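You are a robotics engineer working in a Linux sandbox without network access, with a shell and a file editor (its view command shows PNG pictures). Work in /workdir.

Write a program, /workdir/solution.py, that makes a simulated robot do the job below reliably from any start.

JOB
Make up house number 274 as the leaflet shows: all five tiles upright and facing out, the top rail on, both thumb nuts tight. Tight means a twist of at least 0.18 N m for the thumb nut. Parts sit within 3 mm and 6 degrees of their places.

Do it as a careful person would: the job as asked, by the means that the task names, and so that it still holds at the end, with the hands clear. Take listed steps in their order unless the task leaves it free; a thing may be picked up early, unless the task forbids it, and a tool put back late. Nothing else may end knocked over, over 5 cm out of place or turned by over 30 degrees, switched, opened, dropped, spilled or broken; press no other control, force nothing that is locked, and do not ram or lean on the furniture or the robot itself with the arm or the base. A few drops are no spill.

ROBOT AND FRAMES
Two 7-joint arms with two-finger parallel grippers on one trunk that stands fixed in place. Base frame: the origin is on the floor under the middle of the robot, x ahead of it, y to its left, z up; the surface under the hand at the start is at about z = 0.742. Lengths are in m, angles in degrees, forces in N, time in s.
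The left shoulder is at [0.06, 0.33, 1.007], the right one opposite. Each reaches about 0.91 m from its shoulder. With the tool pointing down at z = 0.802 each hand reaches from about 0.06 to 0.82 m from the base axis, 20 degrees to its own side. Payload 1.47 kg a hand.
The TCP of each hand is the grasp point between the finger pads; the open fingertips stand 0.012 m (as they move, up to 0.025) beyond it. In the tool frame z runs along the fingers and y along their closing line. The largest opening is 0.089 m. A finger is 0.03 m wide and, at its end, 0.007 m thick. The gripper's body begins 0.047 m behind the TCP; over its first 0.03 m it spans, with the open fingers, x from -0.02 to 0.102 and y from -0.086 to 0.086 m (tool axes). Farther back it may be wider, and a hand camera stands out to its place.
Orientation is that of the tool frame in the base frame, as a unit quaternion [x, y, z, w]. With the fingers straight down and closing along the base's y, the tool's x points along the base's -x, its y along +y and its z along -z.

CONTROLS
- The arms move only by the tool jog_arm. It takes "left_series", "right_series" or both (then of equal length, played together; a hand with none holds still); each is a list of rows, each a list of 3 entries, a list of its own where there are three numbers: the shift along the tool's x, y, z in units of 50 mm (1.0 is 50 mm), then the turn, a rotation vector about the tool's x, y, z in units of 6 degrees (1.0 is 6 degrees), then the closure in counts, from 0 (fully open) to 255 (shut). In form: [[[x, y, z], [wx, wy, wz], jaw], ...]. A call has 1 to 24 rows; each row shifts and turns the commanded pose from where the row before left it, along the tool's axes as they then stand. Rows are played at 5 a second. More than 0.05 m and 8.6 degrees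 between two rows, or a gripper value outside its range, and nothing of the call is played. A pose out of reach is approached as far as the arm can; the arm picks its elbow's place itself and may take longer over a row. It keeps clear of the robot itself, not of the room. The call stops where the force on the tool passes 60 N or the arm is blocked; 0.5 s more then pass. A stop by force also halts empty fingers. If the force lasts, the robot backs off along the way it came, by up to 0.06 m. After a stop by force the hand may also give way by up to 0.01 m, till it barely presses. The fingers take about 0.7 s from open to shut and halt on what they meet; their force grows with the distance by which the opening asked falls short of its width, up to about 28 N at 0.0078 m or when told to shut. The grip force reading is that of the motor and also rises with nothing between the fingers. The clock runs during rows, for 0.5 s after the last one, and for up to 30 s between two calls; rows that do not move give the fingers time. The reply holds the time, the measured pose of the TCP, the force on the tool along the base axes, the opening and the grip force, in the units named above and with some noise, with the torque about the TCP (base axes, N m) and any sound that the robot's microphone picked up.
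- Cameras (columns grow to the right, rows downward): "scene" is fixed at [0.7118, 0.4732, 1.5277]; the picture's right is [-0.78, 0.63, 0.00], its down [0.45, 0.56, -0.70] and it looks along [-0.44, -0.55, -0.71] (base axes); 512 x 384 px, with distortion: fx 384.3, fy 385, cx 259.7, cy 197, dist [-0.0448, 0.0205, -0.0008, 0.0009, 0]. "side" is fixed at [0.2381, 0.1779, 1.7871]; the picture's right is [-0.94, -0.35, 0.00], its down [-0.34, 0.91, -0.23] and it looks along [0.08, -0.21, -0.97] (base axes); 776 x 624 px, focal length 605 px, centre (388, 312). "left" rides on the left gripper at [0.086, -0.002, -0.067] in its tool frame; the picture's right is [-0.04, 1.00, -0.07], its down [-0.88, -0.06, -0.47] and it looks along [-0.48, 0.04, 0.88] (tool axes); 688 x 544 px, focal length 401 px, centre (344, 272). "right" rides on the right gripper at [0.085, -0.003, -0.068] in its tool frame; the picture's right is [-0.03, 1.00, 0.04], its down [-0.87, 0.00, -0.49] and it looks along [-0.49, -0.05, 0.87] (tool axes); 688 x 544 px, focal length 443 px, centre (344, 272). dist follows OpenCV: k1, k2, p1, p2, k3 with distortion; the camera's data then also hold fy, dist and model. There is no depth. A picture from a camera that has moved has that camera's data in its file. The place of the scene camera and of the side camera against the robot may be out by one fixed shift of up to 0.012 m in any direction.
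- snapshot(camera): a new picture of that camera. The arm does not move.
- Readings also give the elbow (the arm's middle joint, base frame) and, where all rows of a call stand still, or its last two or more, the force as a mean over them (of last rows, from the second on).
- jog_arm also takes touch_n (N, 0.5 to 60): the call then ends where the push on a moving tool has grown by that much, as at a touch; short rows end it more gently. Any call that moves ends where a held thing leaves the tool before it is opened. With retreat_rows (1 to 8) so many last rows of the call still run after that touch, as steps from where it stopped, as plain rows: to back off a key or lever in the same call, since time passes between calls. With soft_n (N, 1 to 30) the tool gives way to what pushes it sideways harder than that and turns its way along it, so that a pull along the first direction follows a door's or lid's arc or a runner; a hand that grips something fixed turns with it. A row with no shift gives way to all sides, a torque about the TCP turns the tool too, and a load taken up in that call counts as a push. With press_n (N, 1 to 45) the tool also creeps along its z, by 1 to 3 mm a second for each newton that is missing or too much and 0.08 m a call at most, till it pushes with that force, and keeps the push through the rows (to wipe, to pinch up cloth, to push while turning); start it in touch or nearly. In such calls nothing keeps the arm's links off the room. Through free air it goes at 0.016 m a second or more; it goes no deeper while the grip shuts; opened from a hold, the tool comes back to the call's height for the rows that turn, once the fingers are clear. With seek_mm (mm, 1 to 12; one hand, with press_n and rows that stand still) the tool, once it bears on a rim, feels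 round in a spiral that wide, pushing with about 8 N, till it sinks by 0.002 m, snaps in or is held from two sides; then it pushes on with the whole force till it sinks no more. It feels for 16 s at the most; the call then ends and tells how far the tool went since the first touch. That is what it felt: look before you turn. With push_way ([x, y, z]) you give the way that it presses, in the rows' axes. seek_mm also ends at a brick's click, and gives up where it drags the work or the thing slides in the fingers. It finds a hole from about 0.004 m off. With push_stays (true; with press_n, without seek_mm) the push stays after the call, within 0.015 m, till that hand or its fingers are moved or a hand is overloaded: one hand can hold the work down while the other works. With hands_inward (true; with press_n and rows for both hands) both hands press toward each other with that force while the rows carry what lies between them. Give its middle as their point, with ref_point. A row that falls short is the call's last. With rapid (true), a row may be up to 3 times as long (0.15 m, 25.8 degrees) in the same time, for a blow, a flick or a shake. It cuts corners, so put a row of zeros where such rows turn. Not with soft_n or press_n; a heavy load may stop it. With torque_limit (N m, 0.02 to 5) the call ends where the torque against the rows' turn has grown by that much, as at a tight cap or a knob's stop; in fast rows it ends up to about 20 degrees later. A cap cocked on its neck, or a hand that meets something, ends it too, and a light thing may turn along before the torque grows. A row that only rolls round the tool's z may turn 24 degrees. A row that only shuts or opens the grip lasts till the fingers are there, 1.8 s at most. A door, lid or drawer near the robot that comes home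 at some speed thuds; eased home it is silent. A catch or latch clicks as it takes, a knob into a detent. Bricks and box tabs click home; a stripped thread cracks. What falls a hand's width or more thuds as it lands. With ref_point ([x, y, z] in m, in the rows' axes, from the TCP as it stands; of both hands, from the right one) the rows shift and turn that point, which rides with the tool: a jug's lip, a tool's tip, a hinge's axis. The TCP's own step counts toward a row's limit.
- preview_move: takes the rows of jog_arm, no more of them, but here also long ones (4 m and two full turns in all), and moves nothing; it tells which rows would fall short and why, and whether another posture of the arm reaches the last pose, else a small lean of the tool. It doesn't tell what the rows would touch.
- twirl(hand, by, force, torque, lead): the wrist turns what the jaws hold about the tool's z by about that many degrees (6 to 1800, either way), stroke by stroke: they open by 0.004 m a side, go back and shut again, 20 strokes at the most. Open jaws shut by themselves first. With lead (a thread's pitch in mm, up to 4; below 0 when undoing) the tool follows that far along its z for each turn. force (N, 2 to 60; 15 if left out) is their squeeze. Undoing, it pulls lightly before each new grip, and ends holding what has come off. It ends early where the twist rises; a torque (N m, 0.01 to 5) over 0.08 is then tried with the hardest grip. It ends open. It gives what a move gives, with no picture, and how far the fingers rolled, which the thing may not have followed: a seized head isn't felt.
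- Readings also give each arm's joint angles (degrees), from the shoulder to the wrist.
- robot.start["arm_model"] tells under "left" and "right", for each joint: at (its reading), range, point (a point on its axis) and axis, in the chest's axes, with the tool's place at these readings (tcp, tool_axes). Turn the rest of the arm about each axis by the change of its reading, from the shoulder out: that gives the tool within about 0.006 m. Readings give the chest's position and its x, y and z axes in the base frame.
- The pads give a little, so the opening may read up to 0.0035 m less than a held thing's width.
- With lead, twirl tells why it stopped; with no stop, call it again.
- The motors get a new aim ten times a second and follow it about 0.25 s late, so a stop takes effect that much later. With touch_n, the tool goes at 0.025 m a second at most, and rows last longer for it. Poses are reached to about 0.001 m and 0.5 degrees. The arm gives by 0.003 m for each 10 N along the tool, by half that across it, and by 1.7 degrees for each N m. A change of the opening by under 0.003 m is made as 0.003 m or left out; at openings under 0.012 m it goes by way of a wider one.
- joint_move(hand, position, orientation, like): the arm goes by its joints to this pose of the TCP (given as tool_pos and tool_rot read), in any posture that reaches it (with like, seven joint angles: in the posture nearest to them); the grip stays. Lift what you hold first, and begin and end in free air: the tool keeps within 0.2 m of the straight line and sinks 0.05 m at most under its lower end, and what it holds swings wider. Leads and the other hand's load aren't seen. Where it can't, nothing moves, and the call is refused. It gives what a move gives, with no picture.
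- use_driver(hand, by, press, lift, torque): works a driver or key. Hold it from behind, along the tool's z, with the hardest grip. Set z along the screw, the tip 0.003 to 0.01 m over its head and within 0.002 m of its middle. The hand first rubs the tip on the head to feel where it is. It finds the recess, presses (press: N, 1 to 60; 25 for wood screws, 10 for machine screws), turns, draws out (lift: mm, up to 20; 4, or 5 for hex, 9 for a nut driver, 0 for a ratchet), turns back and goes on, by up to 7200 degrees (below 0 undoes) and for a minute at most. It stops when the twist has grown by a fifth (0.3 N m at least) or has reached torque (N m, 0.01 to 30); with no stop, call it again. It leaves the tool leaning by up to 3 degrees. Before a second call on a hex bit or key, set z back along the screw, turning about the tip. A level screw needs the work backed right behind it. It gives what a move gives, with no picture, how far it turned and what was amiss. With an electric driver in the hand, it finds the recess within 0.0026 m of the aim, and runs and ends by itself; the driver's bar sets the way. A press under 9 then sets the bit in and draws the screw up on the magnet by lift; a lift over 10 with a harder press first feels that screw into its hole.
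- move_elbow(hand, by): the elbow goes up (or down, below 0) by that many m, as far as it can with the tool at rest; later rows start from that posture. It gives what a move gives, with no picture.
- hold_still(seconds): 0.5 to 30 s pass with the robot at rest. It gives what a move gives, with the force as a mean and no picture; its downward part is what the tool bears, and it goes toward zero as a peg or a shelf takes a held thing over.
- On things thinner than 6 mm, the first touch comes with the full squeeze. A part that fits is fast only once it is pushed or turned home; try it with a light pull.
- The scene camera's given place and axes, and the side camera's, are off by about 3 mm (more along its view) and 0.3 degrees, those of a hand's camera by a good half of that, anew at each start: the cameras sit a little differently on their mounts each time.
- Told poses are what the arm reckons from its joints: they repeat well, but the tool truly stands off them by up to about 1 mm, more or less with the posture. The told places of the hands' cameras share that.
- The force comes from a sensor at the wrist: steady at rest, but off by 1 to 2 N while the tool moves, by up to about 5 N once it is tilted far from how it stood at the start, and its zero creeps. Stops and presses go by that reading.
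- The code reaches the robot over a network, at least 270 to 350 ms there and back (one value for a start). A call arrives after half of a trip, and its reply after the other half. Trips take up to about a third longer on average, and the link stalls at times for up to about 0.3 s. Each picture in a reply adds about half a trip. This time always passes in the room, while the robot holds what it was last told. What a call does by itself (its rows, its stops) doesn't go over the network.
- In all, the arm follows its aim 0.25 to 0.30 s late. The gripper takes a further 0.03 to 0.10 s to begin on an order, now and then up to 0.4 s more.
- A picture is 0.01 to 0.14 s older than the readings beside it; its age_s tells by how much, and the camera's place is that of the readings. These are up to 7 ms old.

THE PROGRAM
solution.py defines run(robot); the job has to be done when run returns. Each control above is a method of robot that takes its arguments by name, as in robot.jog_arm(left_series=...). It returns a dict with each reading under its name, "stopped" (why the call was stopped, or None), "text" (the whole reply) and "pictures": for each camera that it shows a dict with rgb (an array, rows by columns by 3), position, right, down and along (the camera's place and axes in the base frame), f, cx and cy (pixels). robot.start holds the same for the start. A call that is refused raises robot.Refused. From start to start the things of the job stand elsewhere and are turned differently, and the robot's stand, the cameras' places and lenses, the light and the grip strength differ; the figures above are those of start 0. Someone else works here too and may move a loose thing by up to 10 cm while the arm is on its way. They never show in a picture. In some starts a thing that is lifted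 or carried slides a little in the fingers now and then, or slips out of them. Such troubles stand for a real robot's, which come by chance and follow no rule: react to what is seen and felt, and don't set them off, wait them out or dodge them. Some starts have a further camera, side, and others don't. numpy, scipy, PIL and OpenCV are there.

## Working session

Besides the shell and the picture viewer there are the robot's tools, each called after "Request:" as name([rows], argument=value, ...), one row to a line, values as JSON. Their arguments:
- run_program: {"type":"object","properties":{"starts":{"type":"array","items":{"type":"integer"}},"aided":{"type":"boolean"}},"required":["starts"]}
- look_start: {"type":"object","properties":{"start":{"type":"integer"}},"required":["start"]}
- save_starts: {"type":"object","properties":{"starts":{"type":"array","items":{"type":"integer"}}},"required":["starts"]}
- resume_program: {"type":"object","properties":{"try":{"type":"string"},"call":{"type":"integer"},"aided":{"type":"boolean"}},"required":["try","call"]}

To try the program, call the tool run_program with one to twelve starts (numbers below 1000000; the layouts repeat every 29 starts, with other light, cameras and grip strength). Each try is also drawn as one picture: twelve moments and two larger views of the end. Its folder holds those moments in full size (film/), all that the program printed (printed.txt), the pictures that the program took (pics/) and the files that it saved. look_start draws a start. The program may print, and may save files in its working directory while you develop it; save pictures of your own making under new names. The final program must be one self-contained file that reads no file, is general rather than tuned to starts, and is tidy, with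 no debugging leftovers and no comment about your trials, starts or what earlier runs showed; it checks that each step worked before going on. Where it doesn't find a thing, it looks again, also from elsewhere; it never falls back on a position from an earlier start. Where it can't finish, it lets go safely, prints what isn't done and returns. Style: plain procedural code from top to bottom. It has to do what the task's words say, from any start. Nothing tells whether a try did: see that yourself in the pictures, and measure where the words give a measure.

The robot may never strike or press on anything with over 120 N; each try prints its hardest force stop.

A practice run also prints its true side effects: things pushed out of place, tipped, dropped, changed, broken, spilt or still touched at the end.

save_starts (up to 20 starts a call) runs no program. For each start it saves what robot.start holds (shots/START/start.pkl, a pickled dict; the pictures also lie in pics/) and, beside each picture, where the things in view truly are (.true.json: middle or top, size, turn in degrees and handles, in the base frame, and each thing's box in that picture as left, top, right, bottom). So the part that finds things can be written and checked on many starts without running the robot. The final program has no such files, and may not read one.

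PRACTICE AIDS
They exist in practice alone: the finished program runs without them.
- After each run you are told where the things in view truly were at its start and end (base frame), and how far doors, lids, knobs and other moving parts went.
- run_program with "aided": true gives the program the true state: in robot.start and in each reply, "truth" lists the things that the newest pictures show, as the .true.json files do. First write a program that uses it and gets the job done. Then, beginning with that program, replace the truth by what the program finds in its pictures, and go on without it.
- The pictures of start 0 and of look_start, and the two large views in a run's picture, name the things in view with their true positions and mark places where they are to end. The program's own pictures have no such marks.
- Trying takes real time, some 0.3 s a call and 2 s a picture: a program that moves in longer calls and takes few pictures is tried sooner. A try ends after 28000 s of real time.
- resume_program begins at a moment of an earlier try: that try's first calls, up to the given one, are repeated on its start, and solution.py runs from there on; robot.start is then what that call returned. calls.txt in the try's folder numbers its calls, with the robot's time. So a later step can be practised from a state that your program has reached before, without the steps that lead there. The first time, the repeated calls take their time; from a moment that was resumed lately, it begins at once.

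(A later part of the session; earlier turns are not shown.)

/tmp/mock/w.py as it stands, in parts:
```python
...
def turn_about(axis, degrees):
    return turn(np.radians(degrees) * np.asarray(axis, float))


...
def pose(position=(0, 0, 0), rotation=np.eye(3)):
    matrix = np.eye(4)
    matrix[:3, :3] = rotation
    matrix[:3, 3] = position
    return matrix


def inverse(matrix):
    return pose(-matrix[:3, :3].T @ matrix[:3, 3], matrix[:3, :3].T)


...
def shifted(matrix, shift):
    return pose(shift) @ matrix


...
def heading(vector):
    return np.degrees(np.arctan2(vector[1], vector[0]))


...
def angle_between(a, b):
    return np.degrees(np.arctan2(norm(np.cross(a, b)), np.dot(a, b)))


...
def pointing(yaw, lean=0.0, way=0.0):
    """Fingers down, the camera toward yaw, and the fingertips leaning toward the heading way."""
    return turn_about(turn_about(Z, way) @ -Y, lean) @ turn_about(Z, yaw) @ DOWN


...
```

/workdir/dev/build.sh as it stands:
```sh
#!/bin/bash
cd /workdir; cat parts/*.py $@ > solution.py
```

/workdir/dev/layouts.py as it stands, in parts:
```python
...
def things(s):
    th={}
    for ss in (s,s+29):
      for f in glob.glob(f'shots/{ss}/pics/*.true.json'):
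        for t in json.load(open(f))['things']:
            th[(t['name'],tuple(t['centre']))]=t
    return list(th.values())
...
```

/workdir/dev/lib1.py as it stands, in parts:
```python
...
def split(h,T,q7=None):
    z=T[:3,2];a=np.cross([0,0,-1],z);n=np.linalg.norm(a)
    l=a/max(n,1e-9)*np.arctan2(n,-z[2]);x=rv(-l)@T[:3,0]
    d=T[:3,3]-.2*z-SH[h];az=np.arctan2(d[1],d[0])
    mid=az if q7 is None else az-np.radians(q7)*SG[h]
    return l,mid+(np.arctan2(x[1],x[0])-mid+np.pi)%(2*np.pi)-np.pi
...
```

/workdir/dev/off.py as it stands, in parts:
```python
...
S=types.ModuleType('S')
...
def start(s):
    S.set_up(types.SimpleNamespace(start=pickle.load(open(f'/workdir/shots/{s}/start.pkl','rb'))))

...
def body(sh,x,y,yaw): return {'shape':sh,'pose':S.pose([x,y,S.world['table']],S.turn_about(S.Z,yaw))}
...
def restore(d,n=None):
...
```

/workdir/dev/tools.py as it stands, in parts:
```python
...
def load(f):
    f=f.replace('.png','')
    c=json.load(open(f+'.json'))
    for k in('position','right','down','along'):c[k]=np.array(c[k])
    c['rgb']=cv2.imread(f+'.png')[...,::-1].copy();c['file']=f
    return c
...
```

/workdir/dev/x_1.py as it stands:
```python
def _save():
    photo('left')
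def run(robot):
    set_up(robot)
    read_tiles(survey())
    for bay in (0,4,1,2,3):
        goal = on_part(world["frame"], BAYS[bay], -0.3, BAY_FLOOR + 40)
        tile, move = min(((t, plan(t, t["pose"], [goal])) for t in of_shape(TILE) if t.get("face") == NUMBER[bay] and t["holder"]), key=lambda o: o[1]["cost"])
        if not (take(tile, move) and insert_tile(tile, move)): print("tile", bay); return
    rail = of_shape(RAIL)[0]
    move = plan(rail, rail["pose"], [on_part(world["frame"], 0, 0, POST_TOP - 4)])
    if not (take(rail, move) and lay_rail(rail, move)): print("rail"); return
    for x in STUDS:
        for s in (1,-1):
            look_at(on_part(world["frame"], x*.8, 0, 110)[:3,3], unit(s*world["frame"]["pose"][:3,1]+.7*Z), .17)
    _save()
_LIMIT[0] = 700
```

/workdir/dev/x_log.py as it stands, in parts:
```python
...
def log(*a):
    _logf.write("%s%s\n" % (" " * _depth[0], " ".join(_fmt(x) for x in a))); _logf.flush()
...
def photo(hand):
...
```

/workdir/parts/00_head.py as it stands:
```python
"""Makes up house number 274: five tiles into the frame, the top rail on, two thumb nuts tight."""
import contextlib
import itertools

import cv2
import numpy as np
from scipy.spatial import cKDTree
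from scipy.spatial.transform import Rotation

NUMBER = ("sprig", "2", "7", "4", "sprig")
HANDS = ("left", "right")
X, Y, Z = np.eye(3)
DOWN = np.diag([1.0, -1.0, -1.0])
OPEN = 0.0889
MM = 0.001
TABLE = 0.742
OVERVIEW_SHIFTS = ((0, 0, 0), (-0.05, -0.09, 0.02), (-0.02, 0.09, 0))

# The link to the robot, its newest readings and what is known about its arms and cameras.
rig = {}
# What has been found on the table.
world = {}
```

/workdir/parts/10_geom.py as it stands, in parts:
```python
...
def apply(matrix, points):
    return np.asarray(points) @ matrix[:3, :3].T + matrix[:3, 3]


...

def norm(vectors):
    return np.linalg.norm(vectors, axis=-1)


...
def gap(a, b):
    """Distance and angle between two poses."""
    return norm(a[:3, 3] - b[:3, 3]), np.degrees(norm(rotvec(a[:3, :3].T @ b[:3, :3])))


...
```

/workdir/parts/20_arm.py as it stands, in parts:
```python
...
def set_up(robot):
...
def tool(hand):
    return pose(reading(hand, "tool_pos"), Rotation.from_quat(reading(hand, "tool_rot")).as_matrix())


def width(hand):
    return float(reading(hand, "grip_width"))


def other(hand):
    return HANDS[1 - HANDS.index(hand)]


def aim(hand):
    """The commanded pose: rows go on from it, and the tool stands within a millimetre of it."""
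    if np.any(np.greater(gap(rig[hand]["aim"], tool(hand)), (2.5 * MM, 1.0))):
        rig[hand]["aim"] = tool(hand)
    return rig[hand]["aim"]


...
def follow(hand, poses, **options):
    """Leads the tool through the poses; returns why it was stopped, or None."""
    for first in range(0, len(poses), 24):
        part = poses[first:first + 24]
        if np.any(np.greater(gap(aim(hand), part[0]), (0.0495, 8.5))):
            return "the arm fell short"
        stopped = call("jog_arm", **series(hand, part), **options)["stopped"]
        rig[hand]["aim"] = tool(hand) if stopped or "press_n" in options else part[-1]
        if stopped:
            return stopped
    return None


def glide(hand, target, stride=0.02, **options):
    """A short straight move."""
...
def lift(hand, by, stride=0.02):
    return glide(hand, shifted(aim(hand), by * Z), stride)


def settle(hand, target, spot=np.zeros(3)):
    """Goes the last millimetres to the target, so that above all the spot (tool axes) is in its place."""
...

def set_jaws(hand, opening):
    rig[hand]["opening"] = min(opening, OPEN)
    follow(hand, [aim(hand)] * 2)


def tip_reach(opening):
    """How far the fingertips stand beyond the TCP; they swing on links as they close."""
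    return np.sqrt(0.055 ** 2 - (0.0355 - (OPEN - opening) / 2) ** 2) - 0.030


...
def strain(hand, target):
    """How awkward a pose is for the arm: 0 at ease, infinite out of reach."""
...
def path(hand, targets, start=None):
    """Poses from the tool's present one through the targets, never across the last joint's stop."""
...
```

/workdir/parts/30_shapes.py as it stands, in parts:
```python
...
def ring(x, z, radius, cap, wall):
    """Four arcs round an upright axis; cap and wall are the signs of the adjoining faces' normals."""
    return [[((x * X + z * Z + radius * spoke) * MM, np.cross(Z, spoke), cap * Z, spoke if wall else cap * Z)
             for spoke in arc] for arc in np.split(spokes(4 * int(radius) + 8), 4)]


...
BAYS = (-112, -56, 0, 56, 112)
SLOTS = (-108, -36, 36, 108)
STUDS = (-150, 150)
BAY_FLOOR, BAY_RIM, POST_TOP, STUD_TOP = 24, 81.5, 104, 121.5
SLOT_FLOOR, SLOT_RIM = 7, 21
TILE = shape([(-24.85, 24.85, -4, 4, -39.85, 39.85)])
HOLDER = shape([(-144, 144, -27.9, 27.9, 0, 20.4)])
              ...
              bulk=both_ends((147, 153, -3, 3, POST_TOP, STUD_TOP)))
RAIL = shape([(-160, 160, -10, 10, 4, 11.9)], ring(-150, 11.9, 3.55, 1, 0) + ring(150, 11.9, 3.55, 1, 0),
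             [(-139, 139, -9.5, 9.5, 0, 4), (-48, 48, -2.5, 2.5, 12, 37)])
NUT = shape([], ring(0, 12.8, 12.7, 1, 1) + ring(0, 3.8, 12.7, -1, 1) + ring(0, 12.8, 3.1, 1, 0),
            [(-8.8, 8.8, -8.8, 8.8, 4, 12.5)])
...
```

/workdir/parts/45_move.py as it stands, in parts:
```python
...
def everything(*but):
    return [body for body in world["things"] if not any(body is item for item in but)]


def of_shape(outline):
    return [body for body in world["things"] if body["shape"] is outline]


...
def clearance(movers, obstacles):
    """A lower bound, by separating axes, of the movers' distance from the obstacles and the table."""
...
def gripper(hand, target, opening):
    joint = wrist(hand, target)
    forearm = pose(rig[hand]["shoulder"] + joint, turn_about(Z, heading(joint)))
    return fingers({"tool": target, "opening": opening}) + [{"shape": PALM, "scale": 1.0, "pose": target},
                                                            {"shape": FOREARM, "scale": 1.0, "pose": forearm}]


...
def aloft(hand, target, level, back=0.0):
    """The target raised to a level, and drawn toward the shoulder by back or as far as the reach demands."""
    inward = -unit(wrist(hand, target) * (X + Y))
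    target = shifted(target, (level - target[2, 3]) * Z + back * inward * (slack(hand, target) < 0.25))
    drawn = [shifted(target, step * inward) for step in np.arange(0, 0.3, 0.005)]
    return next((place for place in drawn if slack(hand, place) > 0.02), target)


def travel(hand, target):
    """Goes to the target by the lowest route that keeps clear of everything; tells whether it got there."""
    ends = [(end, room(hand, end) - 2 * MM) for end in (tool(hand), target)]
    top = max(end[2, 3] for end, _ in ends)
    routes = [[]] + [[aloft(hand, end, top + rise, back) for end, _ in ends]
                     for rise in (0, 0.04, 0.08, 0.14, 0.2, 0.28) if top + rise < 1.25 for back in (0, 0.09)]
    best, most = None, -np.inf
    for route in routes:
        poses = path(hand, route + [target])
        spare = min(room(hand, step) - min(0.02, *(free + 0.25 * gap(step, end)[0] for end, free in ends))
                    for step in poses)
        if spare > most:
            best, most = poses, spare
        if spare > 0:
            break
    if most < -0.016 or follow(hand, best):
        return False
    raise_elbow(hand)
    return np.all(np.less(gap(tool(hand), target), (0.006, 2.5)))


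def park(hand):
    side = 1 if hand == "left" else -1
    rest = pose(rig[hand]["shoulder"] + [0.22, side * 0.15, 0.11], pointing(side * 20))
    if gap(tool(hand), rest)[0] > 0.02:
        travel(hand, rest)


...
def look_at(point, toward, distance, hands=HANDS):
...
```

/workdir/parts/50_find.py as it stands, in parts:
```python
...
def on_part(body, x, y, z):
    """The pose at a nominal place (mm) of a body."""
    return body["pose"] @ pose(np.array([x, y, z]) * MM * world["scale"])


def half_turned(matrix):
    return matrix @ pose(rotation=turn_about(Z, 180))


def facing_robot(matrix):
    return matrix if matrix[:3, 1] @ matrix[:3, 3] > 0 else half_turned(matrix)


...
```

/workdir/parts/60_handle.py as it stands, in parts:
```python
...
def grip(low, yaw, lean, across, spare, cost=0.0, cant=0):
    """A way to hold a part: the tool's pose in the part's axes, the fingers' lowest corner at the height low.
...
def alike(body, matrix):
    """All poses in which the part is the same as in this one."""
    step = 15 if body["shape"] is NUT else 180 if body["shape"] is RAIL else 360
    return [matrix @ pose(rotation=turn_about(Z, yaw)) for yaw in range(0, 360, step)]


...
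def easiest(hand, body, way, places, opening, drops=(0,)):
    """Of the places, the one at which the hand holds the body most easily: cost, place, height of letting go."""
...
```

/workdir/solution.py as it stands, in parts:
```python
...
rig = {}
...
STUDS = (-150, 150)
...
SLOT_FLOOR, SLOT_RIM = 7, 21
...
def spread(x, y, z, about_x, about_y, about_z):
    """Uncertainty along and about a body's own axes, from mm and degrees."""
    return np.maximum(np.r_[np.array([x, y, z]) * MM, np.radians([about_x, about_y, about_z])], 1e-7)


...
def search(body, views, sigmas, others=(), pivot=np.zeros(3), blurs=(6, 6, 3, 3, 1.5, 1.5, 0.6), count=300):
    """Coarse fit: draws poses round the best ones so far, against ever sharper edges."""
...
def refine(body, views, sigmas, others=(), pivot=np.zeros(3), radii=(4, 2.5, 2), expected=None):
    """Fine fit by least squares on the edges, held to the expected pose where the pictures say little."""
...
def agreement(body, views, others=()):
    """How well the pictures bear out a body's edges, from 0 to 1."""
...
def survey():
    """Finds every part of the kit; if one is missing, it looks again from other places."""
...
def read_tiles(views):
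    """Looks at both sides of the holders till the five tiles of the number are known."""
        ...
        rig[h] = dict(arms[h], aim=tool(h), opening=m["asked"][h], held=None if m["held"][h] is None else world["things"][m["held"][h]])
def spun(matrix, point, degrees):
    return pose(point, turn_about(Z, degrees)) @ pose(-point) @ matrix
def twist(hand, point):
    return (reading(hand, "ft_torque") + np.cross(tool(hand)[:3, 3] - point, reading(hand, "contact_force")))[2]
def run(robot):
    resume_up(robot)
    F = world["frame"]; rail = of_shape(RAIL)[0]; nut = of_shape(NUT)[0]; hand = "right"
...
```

```bash
cd /workdir
python3 - <<'E'
p='/workdir/parts/30_shapes.py';s=open(p).read()
s=s.replace('''[(-160, 160, -10, 10, 4, 11.9)], ring(-150, 11.9, 3.55, 1, 0) + ring(150, 11.9, 3.55, 1, 0),
             [(-139, 139, -9.5, 9.5, 0, 4), (-48, 48, -2.5, 2.5, 12, 37)])''','''[(-160, 160, -10, 10, 3, 10.9)], ring(-150, 10.6, 3.55, 1, 0) + ring(150, 10.6, 3.55, 1, 0),
             [(-139, 139, -9.5, 9.5, 0, 3), (-48, 48, -2.5, 2.5, 11, 37)])''')
s=s.replace("BAY_FLOOR, BAY_RIM, POST_TOP, STUD_TOP = 24, 81.5, 104, 121.5","BAY_FLOOR, BAY_RIM, POST_TOP, STUD_TOP = 24, 81.5, 104, 122\nRAIL_LIP, RAIL_TOP = 3, 11")
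open(p,'w').write(s)
E
cat > dev/synth.py <<'E'
from off import *
FAR={12:None,18:'011_start47',19:'011_start48',21:'011_start50',28:'010_start28'}
def synth(s,rng=None):
    "world from the truth files; with rng the tiles are shuffled and turned"
    T=things(s) if s>10 else [t for f in glob.glob(f'shots/{s}/pics/*.true.json') for t in json.load(open(f))['things']]
    T=list({(t['name'],tuple(t['centre'])):t for t in T}.values())
    get=lambda k:[t for t in T if k in t['name']]
    c='dev/cache/w%d.pkl'%s
    runs=[d for d in sorted(glob.glob('runs/*start*')) if int(d.split('start')[-1].split('_')[0])%29==s and os.path.exists(d+'/meta.pkl') and '<survey' in open(d+'/log.txt').read()]
    if runs:
        M=pickle.load(open(runs[-1]+'/meta.pkl','rb'));restore(runs[-1],min(n for n in M if len(M[n]['things'])>14))
        if len(S.of_shape(S.FRAME))>1:del S.world['things'][1]
    else:
        if not get('frame') or len(get('holder'))<2 or not get('rail'):return False
        start(s);f=get('frame')[0];k=f['size'][0]/.316;z=f['foot_top_z'][0]-.012*k;S.world.update(scale=k,table=z)
        B=lambda sh,t:dict(shape=sh,pose=S.facing_robot(body(sh,*t['centre'][:2],t['yaw'])['pose']))
        W=S.world['things'];S.world['frame']=B(S.FRAME,f);W+=[S.world['frame']]
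        for t in get('leaflet'):
            P=B(S.EASEL,t)['pose']@S.pose([0,-.075,.005],S.turn_about(S.X,-30));W+=[dict(shape=S.EASEL,scale=t['size'][0]/.42,pose=P)]
        W+=[B(S.HOLDER,t) for t in get('holder')[:2]]
        W+=[dict(shape=S.TILE,pose=S.on_part(h,x,0,47),holder=h) for h in S.of_shape(S.HOLDER) for x in S.SLOTS]
        W+=[B(S.RAIL,get('rail')[0])]+[B(S.NUT,t) for t in get('thumb nut')[:2]]
    rng=rng or np.random.default_rng(s)
    for t,f in zip(S.of_shape(S.TILE),rng.permutation(['sprig','sprig','2','7','4','1','5','9'])):
        t['face']=str(f)
        if rng.random()<.5:t['pose']=S.half_turned(t['pose'])
    return True
if __name__=='__main__':
  for s in range(29):
    if not synth(s):print(s,'--');continue
    F=S.world['frame'];r=S.of_shape(S.RAIL)[0];g=S.on_part(F,0,0,101)
    for x in S.BAYS:S.world['things'].append(dict(shape=S.TILE,pose=S.on_part(F,x,0,64)))
    o=[]
    for place in (r['pose'],g):
      best=[]
      for h in S.HANDS:
        for off in (0,-25,25,-50,50):
          for lean in range(-60,61,20):
            for cant in range(-18,19,3):
                w=S.grip(2.5+22*abs(np.sin(np.radians(cant))),0,lean,20,9,(off/25)**2,cant);w['hold']=S.pose([off/1000,0,0])@w['hold']
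                best.append((w['cost'],h,off,lean,cant,w))
      b=(np.inf,)
      for c,h,off,lean,cant,w in sorted(best,key=lambda o:o[0]):
        if c<b[0]:
            c+=S.easiest(h,r,w,S.alike(r,place),w['opening'])[0];b=min(b,(round(c,1),h,off,lean,cant))
      o.append(tuple(map(str,b)))
    print(s,F['pose'][:2,3],round(S.heading(F['pose'][:,0])),(S.inverse(F['pose'])@r['pose'])[:2,3],*[' '.join(x)+' |' for x in o])
E
timeout 560 python3 dev/synth.py
```

```text
0 [ 0.502 -0.139] -93 [ 0.058 -0.114] 0.0 right 0 0 0 | 0.0 right 0 0 0 |
1 [ 0.594 -0.028] -85 [ 0.058 -0.106] 0.0 left 0 0 0 | 0.0 left 0 0 0 |
2 [ 0.727 -0.106] -51 [-0.116 -0.056] 36.0 left 0 0 15 | 2.0 right 0 -20 0 |
3 --
4 [ 0.687 -0.014] -90 [-0.115 -0.12 ] 0.0 left 0 0 0 | 1.4 right 0 20 0 |
5 [ 0.553 -0.357] -88 [ 0.047 -0.097] 0.0 right 0 0 0 | 0.0 right 0 0 0 |
6 [ 0.608 -0.079] -87 [-0.053 -0.109] 0.0 left 0 0 0 | 0.0 right 0 0 0 |
7 [ 0.605 -0.104] -92 [ 0.043 -0.088] 0.0 left 0 0 0 | 0.0 right 0 0 0 |
8 [ 0.542 -0.131] -90 [ 0.042 -0.105] 0.0 left 0 0 0 | 0.0 right 0 0 0 |
9 [0.663 0.04 ] -49 [-0.048 -0.161] 0.0 left 0 0 0 | 0.5 left 0 20 0 |
10 [0.721 0.073] -49 [-0.076 -0.105] 0.0 left 0 0 0 | 0.5 left 0 20 0 |
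11 [ 0.513 -0.069] -94 [ 0.061 -0.126] 0.0 left 0 0 0 | 0.0 left 0 0 0 |
12 --
13 [0.709 0.178] -44 [ 0.105 -0.125] 0.5 left 0 20 0 | 0.5 left 0 20 0 |
14 [ 0.504 -0.408] -95 [-0.056 -0.07 ] 0.5 right 0 -20 0 | 0.0 right 0 0 0 |
15 [0.705 0.071] -45 [-0.067 -0.074] 0.0 left 0 0 0 | 0.5 left 0 20 0 |
16 [ 0.602 -0.087] -88 [-0.086 -0.103] 0.0 left 0 0 0 | 0.0 right 0 0 0 |
17 --
18 [ 0.742 -0.019] -87 [ 0.182 -0.125] 0.0 right 0 0 0 | 4.9 left 0 40 0 |
19 [0.795 0.009] -97 [ 0.022 -0.118] 0.5 right 0 20 0 | 10.0 right 0 60 -3 |
20 [ 0.583 -0.332] -84 [-0.    -0.117] 0.0 right 0 0 0 | 0.0 right 0 0 0 |
21 [0.72  0.097] -46 [-0.094 -0.105] 0.0 left 0 0 0 | 0.5 left 0 20 0 |
22 [ 0.65  -0.039] -97 [ 0.01  -0.119] 0.0 left 0 0 0 | 0.5 right 0 20 0 |
23 [ 0.507 -0.397] -94 [ 0.024 -0.07 ] 0.5 right 0 -20 0 | 0.0 right 0 0 0 |
24 --
25 [ 0.596 -0.062] -97 [-0.041 -0.099] 0.0 left 0 0 0 | 0.0 right 0 0 0 |
26 [0.692 0.063] -41 [ 0.131 -0.119] 0.5 right 0 20 0 | 0.5 left 0 20 0 |
27 [ 0.753 -0.041] -89 [-0.153 -0.07 ] 0.5 left 0 -20 0 | 5.7 right 0 40 0 |
28 [ 0.808 -0.041] -93 [ 0.013 -0.094] 0.8 right 0 20 0 | 22.8 right -50 40 -9 |
```

```bash
cd /workdir
cat > parts/60_handle.py <<'E'
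# ---------------------------------------------------------------- choosing a hold

def grip(low, yaw, lean, across, spare, cost=0.0, cant=0, along=0):
    """A way to hold a part: the tool's pose in the part's axes, the fingers' lowest corner at the height low.

    across is the part's width between the pads and spare what they open beyond it; all lengths in mm.
    """
    across *= MM * world["scale"]
    slant = np.radians(lean)
    tip = np.array([along + 11 * np.sin(2 * slant), 0, low * world["scale"] + 15 * abs(np.sin(slant)) + 0.3 * abs(cant)])
    hold = pose(rotation=turn_about(Z, yaw)) @ pose(tip * MM, turn_about(X, cant) @ pointing(0, lean))
    return {"hold": hold @ pose(-tip_reach(across) * Z), "width": across, "opening": across + spare * MM,
            "cost": cost + (lean / 28) ** 2 + (cant / 2.5) ** 2 + (along / 25) ** 2}


def grips(body):
    if body["shape"] is TILE:
        return [grip(low, yaw + half, lean, across, spare, cost) for half in (0, 180) for lean in range(-60, 61, 10)
                for low, yaw, across, spare, cost in ((21, 0, 8, 18, 0), (24, 90, 50, 8, 2))]
    if body["shape"] is RAIL:
        return [grip(2, 0, lean, 20, 9, 0, cant, along) for lean in range(-30, 61, 15) for cant in range(-12, 13, 3)
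                for along in range(-100, 101, 25) if abs(along) <= 50 or cant == 0]
    return [grip(2, 0, lean, 25, 12) for lean in range(-20, 61, 10)]


def alike(body, matrix):
    """All poses in which the part is the same as in this one."""
    step = 15 if body["shape"] is NUT else 180 if body["shape"] is RAIL else 360
    return [matrix @ pose(rotation=turn_about(Z, yaw)) for yaw in range(0, 360, step)]


def fits(hand, target, opening, body):
    """Whether the gripper has room at the target, apart from the body that it is to hold."""
    parts = gripper(hand, target, opening)
    return clearance(parts[:2], everything(body)) > 1.2 * MM and clearance(parts[2:], everything(body)) > 6 * MM


def easiest(body, way, place, last=False):
    """How the hand best holds the body at a place: the cost, the body's pose and the height of letting go."""
    hand, is_tile = way["hand"], body["shape"] is TILE
    places = alike(body, place)
    steps = [(0, 0), (0.03, 0), (0.09, 0)] if is_tile else [(0, 0), (0.035, 0)]
    if last and body["shape"] is NUT:
        steps += [(0, -45), (0, 45)]
    targets = [[shifted(matrix, rise * Z) @ pose(rotation=turn_about(Z, yaw)) @ way["hold"] for rise, yaw in steps]
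               for matrix in places]
    costs = [max(strain(hand, target) for target in row) for row in targets]
    opening = way["width"] + 5 * MM if last else way["opening"]
    for index in np.argsort(costs)[:np.isfinite(costs).sum()]:
        for drop in np.arange(0, 0.041, 0.004) if last and is_tile else (0,):
            if all(fits(hand, shifted(target, max(drop - rise, 0) * Z), opening, body)
                   for target, (rise, _) in zip(targets[index], steps)):
                return costs[index] + 60 * drop, places[index], drop
    return np.inf, None, 0


def bay(index):
    return on_part(world["frame"], BAYS[index], -0.3, BAY_FLOOR + 40)


def stopovers(body):
    """Free places where a body can be set down for a new hold."""
    if body["shape"] is TILE:
        seats = [on_part(holder, x, 0, SLOT_FLOOR + 40) for holder in of_shape(HOLDER) for x in SLOTS]
        seats = [seat for seat in seats + [bay(index) for index in range(len(BAYS))]
                 if all(gap(seat, item["pose"])[0] > 0.03 for item in everything(body))]
        return seats + [half_turned(seat) for seat in seats]
    places = [on_part(world["frame"], x, y, 0) for x in (-120, -40, 40, 120) for y in (-90, -115)]
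    return [place for place in places if clearance([dict(body, pose=shifted(place, 0.009 * Z))], everything(body)) > 0.008]


def plan(body, goal):
    """The first of the moves, each in one hold, that take a body to its goal most easily."""
    ways = [dict(way, hand=hand) for way in grips(body) for hand in HANDS]
    tolls = np.array([way["cost"] + 5 * body.get("failed", []).count(index) + 14 for index, way in enumerate(ways)])
    table = [[easiest(body, way, place, last) for way in ways] for place, last in ((body["pose"], False), (goal, True))]
    if min(toll + start[0] + end[0] for toll, start, end in zip(tolls, *table)) > 28:
        table += [[easiest(body, way, place) for way in ways] for place in stopovers(body)]
    costs = np.array([[entry[0] for entry in row] for row in table])
    legs = costs[:, None] + costs + tolls
    totals = legs[0, 1:] + shortest_path(legs.min(2), indices=1)[1:, None]
    stop, index = np.unravel_index(totals.argmin(), totals.shape)
    _, end, drop = table[stop + 1][index]
    return dict(ways[index], index=index, cost=totals.min(), start=table[0][index][1], goal=end, drop=drop, last=stop == 0)


E
sed -i 's/^from scipy.spatial import cKDTree/from scipy.sparse.csgraph import shortest_path\nfrom scipy.spatial import cKDTree/' parts/00_head.py
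cat > dev/t8.py <<'E'
from synth import *
def go(b,g):
    o=[]
    for k in range(4):
        m=S.plan(b,g)
        if m['cost']==np.inf:o.append('NONE');break
        H=m['hold'];o.append('%s%d/%d%s%s c%.0f%s'%(m['hand'][0],m['width']*1000,S.angle_between(H[:3,2],-S.Z)+.5,' cant%d'%round(np.degrees(np.arcsin(H[2,1]))) if abs(H[2,1])>.01 else '',' o%d'%(H[0,3]*1000) if abs(H[0,3])>.02 else '',m['cost']-14,' d%d'%(m['drop']*1000) if m['drop'] else ''))
        b['pose']=m['goal']
        if m['last']:break
        o[-1]+='(bay)' if abs((S.inverse(S.world['frame']['pose'])@b['pose'])[1,3])<.01 else ''
    b.update(pose=g,holder=None);return '>'.join(o)
for a in sys.argv[1:]:
    s=int(a)
    if not synth(s%29,np.random.default_rng(s)):print(s,'--');continue
    t0=time.time();o=[];F=S.world['frame']
    for bay in (0,4,1,2,3):
        g=S.bay(bay);t=min((t for t in S.of_shape(S.TILE) if t.get('face')==S.NUMBER[bay] and t['holder']),key=lambda t:S.gap(t['pose'],g)[0]);o.append(go(t,g))
    o.append('R '+go(S.of_shape(S.RAIL)[0],S.on_part(F,0,0,101)))
    N=sorted(S.of_shape(S.NUT),key=lambda n:(S.inverse(F['pose'])@n['pose'])[0,3])
    for n,x in zip(N,S.STUDS):o.append('N '+go(n,S.on_part(F,x,0,112)))
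    print(s,' | '.join(o),' [%ds]'%(time.time()-t0),flush=True)
E
(timeout 500 python3 dev/t8.py 0 28 19 13 15 14 > /tmp/a.txt 2>&1 &); timeout 500 python3 dev/t8.py 18 21 26 2 27 23; sleep 20; cat /tmp/a.txt
```

```text
18 l8/40 c3 | r8/30 c5 | l8/40 c4 | r50/30 c4 d16 | r50/20 c4 d16 | R l20/45 c5 | N l25/20 c1 | N r25/20 c1  [3s]
21 l8/0 c2 | l8/40 c3 | r51/30 c5 d16 | l8/40 c2 | l8/20 c5 | R l20/15 c0 | N l25/0 c0 | N NONE  [5s]
26 l47/10 c4 d32 | r7/0 c16>l7/40 c2 | r47/20 c4 d16 | l47/30 c5 d16 | l7/20 c1 | R l19/30 c2 | N l23/0 c0 | N r23/50 c4  [5s]
2 l7/20 c1 | r7/40 c4 | r7/0 c7 | r7/30 c2 | r7/40 c3 | R l18/15 o-75 c10 | N l23/10 c0 | N r23/40 c2  [3s]
27 l7/40 c5 | r48/20 c4 d32 | r48/30 c7 d16 | l48/30 c8 d16 | r48/30 c4 d16 | R r19/45 cant3 c6 | N l24/30 c1 | N r24/20 c1  [3s]
23 r7/10 c0 | r7/0 c0 | r7/0 c0 | r7/0 c0 | r7/20 c1 | R r18/15 c0 | N r23/0 c0 | N r23/0 c0  [4s]
0 r8/20 c1 | r8/20 c2 | l8/10 c1 | l8/10 c0 | r8/0 c1 | R r21/0 c0 | N l26/0 c0 | N r26/0 c0  [6s]
28 l50/40 c6 d36 | r50/30 c5 d36 | l50/40 c6 d16 | r50/30 c10 d16 | r50/40 c5 d16 | R r20/30 c36>r20/46 cant9 o-31 c21 | N l25/40 c4 | N r25/30 c2  [8s]
19 l48/30 c5 d32 | l7/0 c19>r48/30 c5 d32 | l48/40 c5 d16 | l48/40 c5 d16 | r7/50 c9 d4 | R r19/45 cant6 o-31 c13 | N l24/40 c3 | N r24/30 c2  [4s]
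13 l7/10 c1 | r7/0 c20>l7/30 c2 | l7/10 c2 | l7/10 c0 | l7/50 c5 | R l19/15 c0 | N l24/40 c2 | N r24/40 c21>l24/50 c5  [6s]
15 l7/10 c2 | r48/40 c6 d36 | l7/10 c0 | l7/20 c1 | r7/0 c15>l7/30 c1 | R l19/15 o24 c2 | N l24/0 c0 | N r24/50 c9  [6s]
14 r7/20 c1 | r7/0 c0 | r7/20 c2 | r7/10 c1 | r7/0 c0 | R r18/15 c0 | N r23/10 c0 | N r23/0 c0  [4s]
```

```bash
cd /workdir && git mv 2>/dev/null; mv parts/60_handle.py parts/60_plan.py && python3 - <<'E'
p='/workdir/parts/60_plan.py';s=open(p).read()
s=s.replace("steps += [(0, -45), (0, 45)]","steps += [(0, -60)]")
s=s.replace('''            "cost": cost + (lean''','''            "steady": abs(along) <= 50, "cost": cost + (lean''')
s=s.replace('''    for index in np.argsort(costs)[:np.isfinite(costs).sum()]:''','''    for index in np.argsort(costs)[:np.isfinite(costs).sum() if way["steady"] or not last else 0]:''')
s+='''def plan_strokes(nut):
    """The hold, its first pose and the angle of the strokes with which a nut is run down most quickly."""
    best = {"cost": np.inf}
    for way, hand in itertools.product(grips(nut), HANDS):
        places = alike(nut, nut["pose"])
        costs = np.array([strain(hand, shifted(place @ way["hold"], 0.01 * Z)) for place in places])
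        for index in np.flatnonzero(np.isfinite(costs)):
            if not fits(hand, places[index] @ way["hold"], way["opening"], nut):
                costs[index] = np.inf
        for count, index in itertools.product(range(2, 13, 2), range(len(places))):
            cost = way["cost"] + costs[np.arange(index - count, index + 1)].max() + 60 / count
            if cost < best["cost"]:
                best = dict(way, hand=hand, cost=cost, start=places[index], angle=15 * count)
    return best


'''
open(p,'w').write(s)
p='/workdir/parts/45_move.py';s=open(p).read()
s=s.replace('''    top = max(end[2, 3] for end, _ in ends)
    routes = [[]] + [[aloft(hand, end, top + rise, back) for end, _ in ends]
                     for rise''','''    near = bool(gap(tool(hand), target)[0] < 0.08)
    top = max(tool(hand)[2, 3], target[2, 3], 0 if near else world["table"] + (0.2 if rig[hand]["held"] else 0.15))
    routes = [[]] * near + [[aloft(hand, end, top + rise, back) for end, _ in ends]
                            for rise''')
open(p,'w').write(s)
p='/workdir/parts/20_arm.py';s=open(p).read()
s=s.replace('''        if np.any(np.greater(gap(aim(hand), part[0]), (0.0495, 8.5))):''','''        if np.any(np.divide(gap(aim(hand), part[0]), (0.0495, 8.5)) > (3 if options.get("rapid") else 1)):''')
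s=s.replace('''def set_jaws''','''def press_down(hand, force, poses, **options):
    return follow(hand, poses, press_n=force, push_way=(-aim(hand)[2, :3]).tolist(), **options)


def set_jaws''')
open(p,'w').write(s)
p='/workdir/parts/10_geom.py';s=open(p).read()
s=s.replace('''def norm(''','''def spun(matrix, point, degrees):
    """A pose turned about the upright through a point."""
    return pose(point, turn_about(Z, degrees)) @ pose(-point) @ matrix


def norm(''')
open(p,'w').write(s)
E
cat > parts/65_handle.py <<'E'
# ---------------------------------------------------------------- keeping track of a part

def refit(body, views, sigmas, pivot=np.zeros(3)):
    """The pose near a body's expected one that the pictures bear out best; notes how well as its fit."""
    others, best = everything(body), {"fit": -1}
    for breadth in (0, 1, 3):
        trial = dict(body)
        if breadth:
            search(trial, views, breadth * sigmas, others, pivot)
        refine(trial, views, max(breadth, 1) * sigmas / 2, others, pivot, (6, 4, 3), body["pose"])
        trial["fit"] = agreement(trial, views, others)
        if trial["fit"] > best["fit"] + 0.05 + 0.02 * breadth:
            best = trial
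        if best["fit"] > 0.7:
            break
    body["fit"] = best["fit"]
    return best["pose"]


def still_there(body, views):
    """Refits a resting body to new pictures; False if they don't show it about where it was."""
    matrix = refit(body, views, spread(2, 2, 0.5, 1, 0, 1.5) if body["shape"] is TILE else spread(2, 2, 0.5, 0, 0, 0.7))
    if body["fit"] > 0.45:
        move_with_tiles(body, matrix)
    return body["fit"] > 0.45


def move_with_tiles(body, matrix):
    for tile in of_shape(TILE):
        if tile["holder"] is body:
            tile["pose"] = matrix @ inverse(body["pose"]) @ tile["pose"]
    body["pose"] = matrix


def see_in_hand(body, move, view):
    """Refits a held body; between the pads it can only slide and pivot."""
    closing = np.round(np.abs(move["hold"][:3, 1]))
    sigmas = spread(*(2.5 - 2.2 * closing), *(0.3 + 2.2 * closing))
    if body["shape"] is RAIL:
        sigmas[[0, 3]] = 1e-7, 0.005 + abs(move["hold"][2, 1])
    matrix = refit(body, [view], sigmas, apply(move["hold"], (tip_reach(move["width"]) - 8 * MM) * Z))
    if body["fit"] > 0.35:
        body["pose"] = matrix
    return body["fit"] > 0.35 and holds(move)


def see_seat(move, base, views):
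    """Refits the body on which a move is to end, and moves its goal along."""
    before = base["pose"]
    refine(base, views, spread(1.5, 1.5, 0.3, 0, 0, 0.05), everything(), move["goal"][:3, 3] @ before[:3, :3] * 0)
    move["goal"] = base["pose"] @ inverse(before) @ move["goal"]
    return agreement(base, views, everything())


def find_again(body):
    raise RuntimeError("a part is lost")


# ---------------------------------------------------------------- handling a part

def holds(move):
    return -4.5 * MM < width(move["hand"]) - move["width"] < 3 * MM


def reach_for(body, move):
    """Brings the open fingers round the body, looking on the way; tells whether they got there."""
    hand = move["hand"]
    body["pose"] = move["start"]
    park(other(hand))
    rig[hand]["opening"] = move["opening"]
    target = body["pose"] @ move["hold"]
    if not travel(hand, aloft(hand, target, target[2, 3] + 0.05)):
        return False
    for rise in (0.025, 0):
        if not still_there(body, [photo(hand)]):
            return False
        if glide(hand, shifted(body["pose"] @ move["hold"], rise * Z), 0.005, touch_n=6):
            return False
    if not still_there(body, [photo(hand)]):
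        return False
    settle(hand, body["pose"] @ move["hold"])
    return True


def take(body, move):
    """Takes hold of the body as the move says and lifts it; tells whether the hand has it."""
    hand = move["hand"]
    if not reach_for(body, move):
        return False
    set_jaws(hand, 0)
    if not holds(move):
        return False
    height = 0.075 if body.get("holder") is world["frame"] else 0.035
    rig[hand]["held"], body["holder"] = body, None
    return not lift(hand, height, 0.009) and holds(move)


def line_up(body, move, rise, base=None):
    """Looks at the held body and at the base of its goal, and brings its foot straight above the goal."""
    hand = move["hand"]
    view = photo(hand)
    if not see_in_hand(body, move, view):
        return False
    if base:
        see_seat(move, base, [view])
    hold = inverse(body["pose"]) @ tool(hand)
    foot = -40 * MM * Z * (body["shape"] is TILE)
    settle(hand, shifted(move["goal"] @ hold, rise * Z), apply(inverse(hold), foot))
    return holds(move)


def above_goal(body, move):
    return body["pose"][2, 3] - move["goal"][2, 3]


def sink(body, move, rise, stride, touch):
    """Lowers the held body till it is rise above its goal or touches; returns how high it is then."""
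    glide(move["hand"], shifted(aim(move["hand"]), (rise - above_goal(body, move)) * Z), stride, touch_n=touch)
    return above_goal(body, move)


def let_go(hand):
    rig[hand]["held"] = None
    set_jaws(hand, max(width(hand) + 7 * MM, 14 * MM))
    lift(hand, 0.04, 0.012)


def set_tile(tile, move):
    """Lowers a held tile into a bay of the frame or a slot of a holder."""
    hand = move["hand"]
    base = min([world["frame"], *of_shape(HOLDER)],
               key=lambda body: norm((inverse(body["pose"]) @ move["goal"])[:2, 3] * [1, 10]))
    rim = (BAY_RIM - BAY_FLOOR if base is world["frame"] else SLOT_RIM - SLOT_FLOOR) * MM * world["scale"]
    if not (travel(hand, shifted(move["goal"] @ move["hold"], (rim + 0.033) * Z)) and line_up(tile, move, rim + 0.025, base)):
        return False
    for across, along in ((0, 0), (0, 0), (1, 0), (-1, 0), (0, 1.5), (0, -1.5)):
        if not line_up(tile, move, rim + 0.005, base):
            return False
        if across or along:
            glide(hand, shifted(aim(hand), move["goal"][:3, :3] @ [along, across, 0] * MM))
        if sink(tile, move, rim - 0.01, 0.002, 4) < rim - 0.007:
            sink(tile, move, move["drop"], 0.005, 6)
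            tile["holder"] = base
            return True
        lift(hand, 0.008)
    return False


def set_on_table(body, move):
    hand = move["hand"]
    return (travel(hand, shifted(move["goal"] @ move["hold"], 0.035 * Z)) and line_up(body, move, 0.02)
            and sink(body, move, -0.002, 0.002, 4) < 0.005)


def set_rail(rail, move):
    """Lowers the held rail over both studs, probing along its length for the holes."""
    hand, seat = move["hand"], move["goal"]
    tips = (STUD_TOP - POST_TOP) * MM * world["scale"]
    if not (travel(hand, shifted(seat @ move["hold"], (tips + 0.017) * Z)) and line_up(rail, move, tips + 0.012)):
        return False
    for along, across in ((0, 0), (3, 0), (-3, 0), (6, 0), (-6, 0), (0, 2), (0, -2)):
        move["goal"] = seat @ pose(np.array([along, across, 0]) * MM)
        if not line_up(rail, move, tips + 0.004):
            return False
        sink(rail, move, tips - 0.004, 0.0015, 4)
        press_down(hand, 8, [aim(hand)] * 12, soft_n=2)
        if above_goal(rail, move) < 0.004:
            move["goal"] = seat
            return True
        lift(hand, tips + 0.008 - above_goal(rail, move), 0.004)
    return False


def set_nut(nut, move):
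    """Sets the held nut on its stud and turns it till a light pull shows that the thread has taken."""
    hand, rail = move["hand"], of_shape(RAIL)[0]
    tip = (STUD_TOP - POST_TOP + RAIL_LIP - RAIL_TOP) * MM * world["scale"]
    views = []
    for aside in (-15, 15):
        if not travel(hand, move["goal"] @ pose(np.array([-40, aside, 32]) * MM) @ move["hold"]):
            return False
        views.append(photo(hand))
    seat = inverse(rail["pose"]) @ move["goal"]
    still_there(rail, views)
    move["goal"] = rail["pose"] @ seat
    for attempt in range(4):
        if not (travel(hand, shifted(move["goal"] @ move["hold"], (tip + 0.015) * Z)) and line_up(nut, move, tip + 0.004)):
            return False
        sink(nut, move, tip - 0.005, 0.001, 3)
        press_down(hand, 5, [aim(hand)] * 4, **({"seek_mm": 3} if attempt else {"soft_n": 2}))
        press_down(hand, 4, [spun(aim(hand), nut["pose"][:3, 3], -angle) for angle in range(5, 61, 5)], torque_limit=0.25)
        if holds(move) and glide(hand, shifted(aim(hand), 0.006 * Z), 0.001, touch_n=7):
            sink(nut, move, tip - 0.002, 0.001, 9)
            return True
        lift(hand, 0.01)
    return False


E
cat > parts/70_job.py <<'E'
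# ---------------------------------------------------------------- the steps of the leaflet

def bring(body, goal, set_in_place):
    """Takes a body to its goal, by way of other places where one hold won't do."""
    for _ in range(6):
        move = plan(body, goal())
        hand = move["hand"]
        if move["cost"] == np.inf:
            raise RuntimeError("no hand can take the part to its place")
        set_down = set_in_place if move["last"] or body["shape"] is TILE else set_on_table
        if not (take(body, move) and set_down(body, move)):
            photo(hand)
            raise RuntimeError("failed")
        let_go(hand)
        body["pose"] = move["goal"]
        still_there(body, [photo(hand)])
        if move["last"]:
            return


def run_down(nut):
    move = plan_strokes(nut)
    hand = move["hand"]
    seat = nut["pose"][2, 3]
    move["start"] = shifted(move["start"], 0.008 * Z)
    if not reach_for(nut, move):
        return False
    centre = nut["pose"][:3, 3]
    glide(hand, shifted(aim(hand), (seat + 0.002 - centre[2]) * Z), 0.003, touch_n=6)
    rapid = bool(angle_between(move["hold"][:3, 2], -Z) < 15)
    step = 15 if rapid else 7.5
    stroke = [spun(aim(hand), centre, -angle) for angle in np.arange(0, move["angle"] + 1, step)]
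    stops = 0
    for turned in range(0, 3600, move["angle"]):
        rig[hand]["opening"] = 0
        if stops:
            stopped = follow(hand, [spun(aim(hand), centre, -angle) for angle in np.arange(0, 31, 1.5)], torque_limit=0.3)
        else:
            stopped = follow(hand, [aim(hand)] + stroke[1:], torque_limit=0.25, rapid=rapid)
        if not holds(move):
            return False
        stops = stops + 1 if stopped else 0
        if stops == 3:
            let_go(hand)
            return True
        rig[hand]["opening"] = move["opening"]
        reached = int(gap(aim(hand), stroke[0])[1] / step - 0.01)
        follow(hand, [aim(hand)] + stroke[reached::-1], rapid=rapid)
    return False


def fit_tile(index):
    tiles = [tile for tile in of_shape(TILE) if tile.get("face") == NUMBER[index] and tile["holder"] is not world["frame"]]
    bring(min(tiles, key=lambda tile: plan(tile, bay(index))["cost"]), lambda: bay(index), set_tile)


def fit_rail():
    rail, frame = of_shape(RAIL)[0], world["frame"]
    still_there(rail, [look_at(rail["pose"][:3, 3], Z, 0.3)])
    bring(rail, lambda: on_part(frame, 0, 0, POST_TOP - RAIL_LIP), set_rail)


def fit_nut(x):
    rail, frame = of_shape(RAIL)[0], world["frame"]
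    goal = on_part(frame, x, 0, POST_TOP - RAIL_LIP + RAIL_TOP)
    nuts = [nut for nut in of_shape(NUT) if nut["pose"][2, 3] < world["table"] + 0.05]
    nut = min(nuts, key=lambda nut: gap(nut["pose"], goal)[0])
    bring(nut, lambda: min((on_part(rail, end, 0, RAIL_TOP) for end in STUDS), key=lambda seat: gap(seat, goal)[0]), set_nut)
    if not run_down(nut):
        raise RuntimeError("nut not tight")


def run(robot):
    set_up(robot)
    try:
        read_tiles(survey())
        for index in (0, 4, 1, 2, 3):
            fit_tile(index)
        fit_rail()
        for x in STUDS:
            fit_nut(x)
    except RuntimeError as trouble:
        print("Not done:", trouble)
        return
    for hand in HANDS:
        park(hand)
E
python3 - <<'E'
p='/workdir/dev/x_log.py';s=open(p).read()
import re
s=re.sub(r'for _name in "survey.*?"\.split','for _name in "survey find_frame find_holders find_rails find_nuts find_leaflet look_at travel read_tiles plan plan_strokes take reach_for find_again set_tile set_rail set_nut set_on_table run_down fit_tile fit_rail fit_nut line_up still_there see_in_hand see_seat sink recover put_back is_home push_home check_work".split',s)
open(p,'w').write(s)
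E
sed -i 's/, move\["goal"\]\[:3, 3\] @ before\[:3, :3\] \* 0)/)/' parts/65_handle.py
echo '_LIMIT[0] = 2400' > dev/x_1.py
bash dev/build.sh dev/x_log.py dev/x_1.py; grep -c while solution.py; timeout 300 python3 dev/mock.py 0; tail -3 /tmp/mock/log.txt | cut -c1-200
```

```text
0
Not done: a part is lost
 >still_there HOLDER<311.3 95.2 742.6 y-83.9 t0.0@75> fit0.77 [view30]   [t47 r22]
 <still_there False HOLDER<311.3 95.2 742.6 y-83.9 t0.0@75> fit0.00
 >find_again HOLDER<311.3 95.2 742.6 y-83.9 t0.0@75> fit0.00   [t47 r22]
```

```bash
cd /workdir && python3 - <<'E'
p='/workdir/parts/65_handle.py';s=open(p).read()
s=s.replace('''            sink(nut, move, tip - 0.002, 0.001, 9)
            return True''','''            sink(nut, move, tip - 0.002, 0.001, 9)
            move["goal"] = shifted(move["goal"], (tip - 0.002) * Z)
            return True''')
open(p,'w').write(s)
p='/workdir/parts/70_job.py';s=open(p).read()
s=s.replace('''    move = plan_strokes(nut)
    hand = move["hand"]
    seat = nut["pose"][2, 3]
    move["start"] = shifted(move["start"], 0.008 * Z)
''','''    seat = on_part(of_shape(RAIL)[0], 0, 0, RAIL_TOP)[2, 3]
    move = plan_strokes(nut, nut["pose"][2, 3] - seat - 0.002)
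    hand = move["hand"]
''')
open(p,'w').write(s)
p='/workdir/parts/60_plan.py';s=open(p).read()
s=s.replace("def plan_strokes(nut):","def plan_strokes(nut, descent):").replace('strain(hand, shifted(place @ way["hold"], 0.01 * Z))','strain(hand, place @ way["hold"])').replace('fits(hand, places[index] @ way["hold"], way["opening"], nut)','fits(hand, shifted(places[index] @ way["hold"], -descent * Z), way["opening"], nut)')
open(p,'w').write(s)
E
bash dev/build.sh dev/x_log.py dev/x_1.py; grep -c while solution.py; python3 -c "compile(open('solution.py').read(),'s','exec')"
```

```text
0
```

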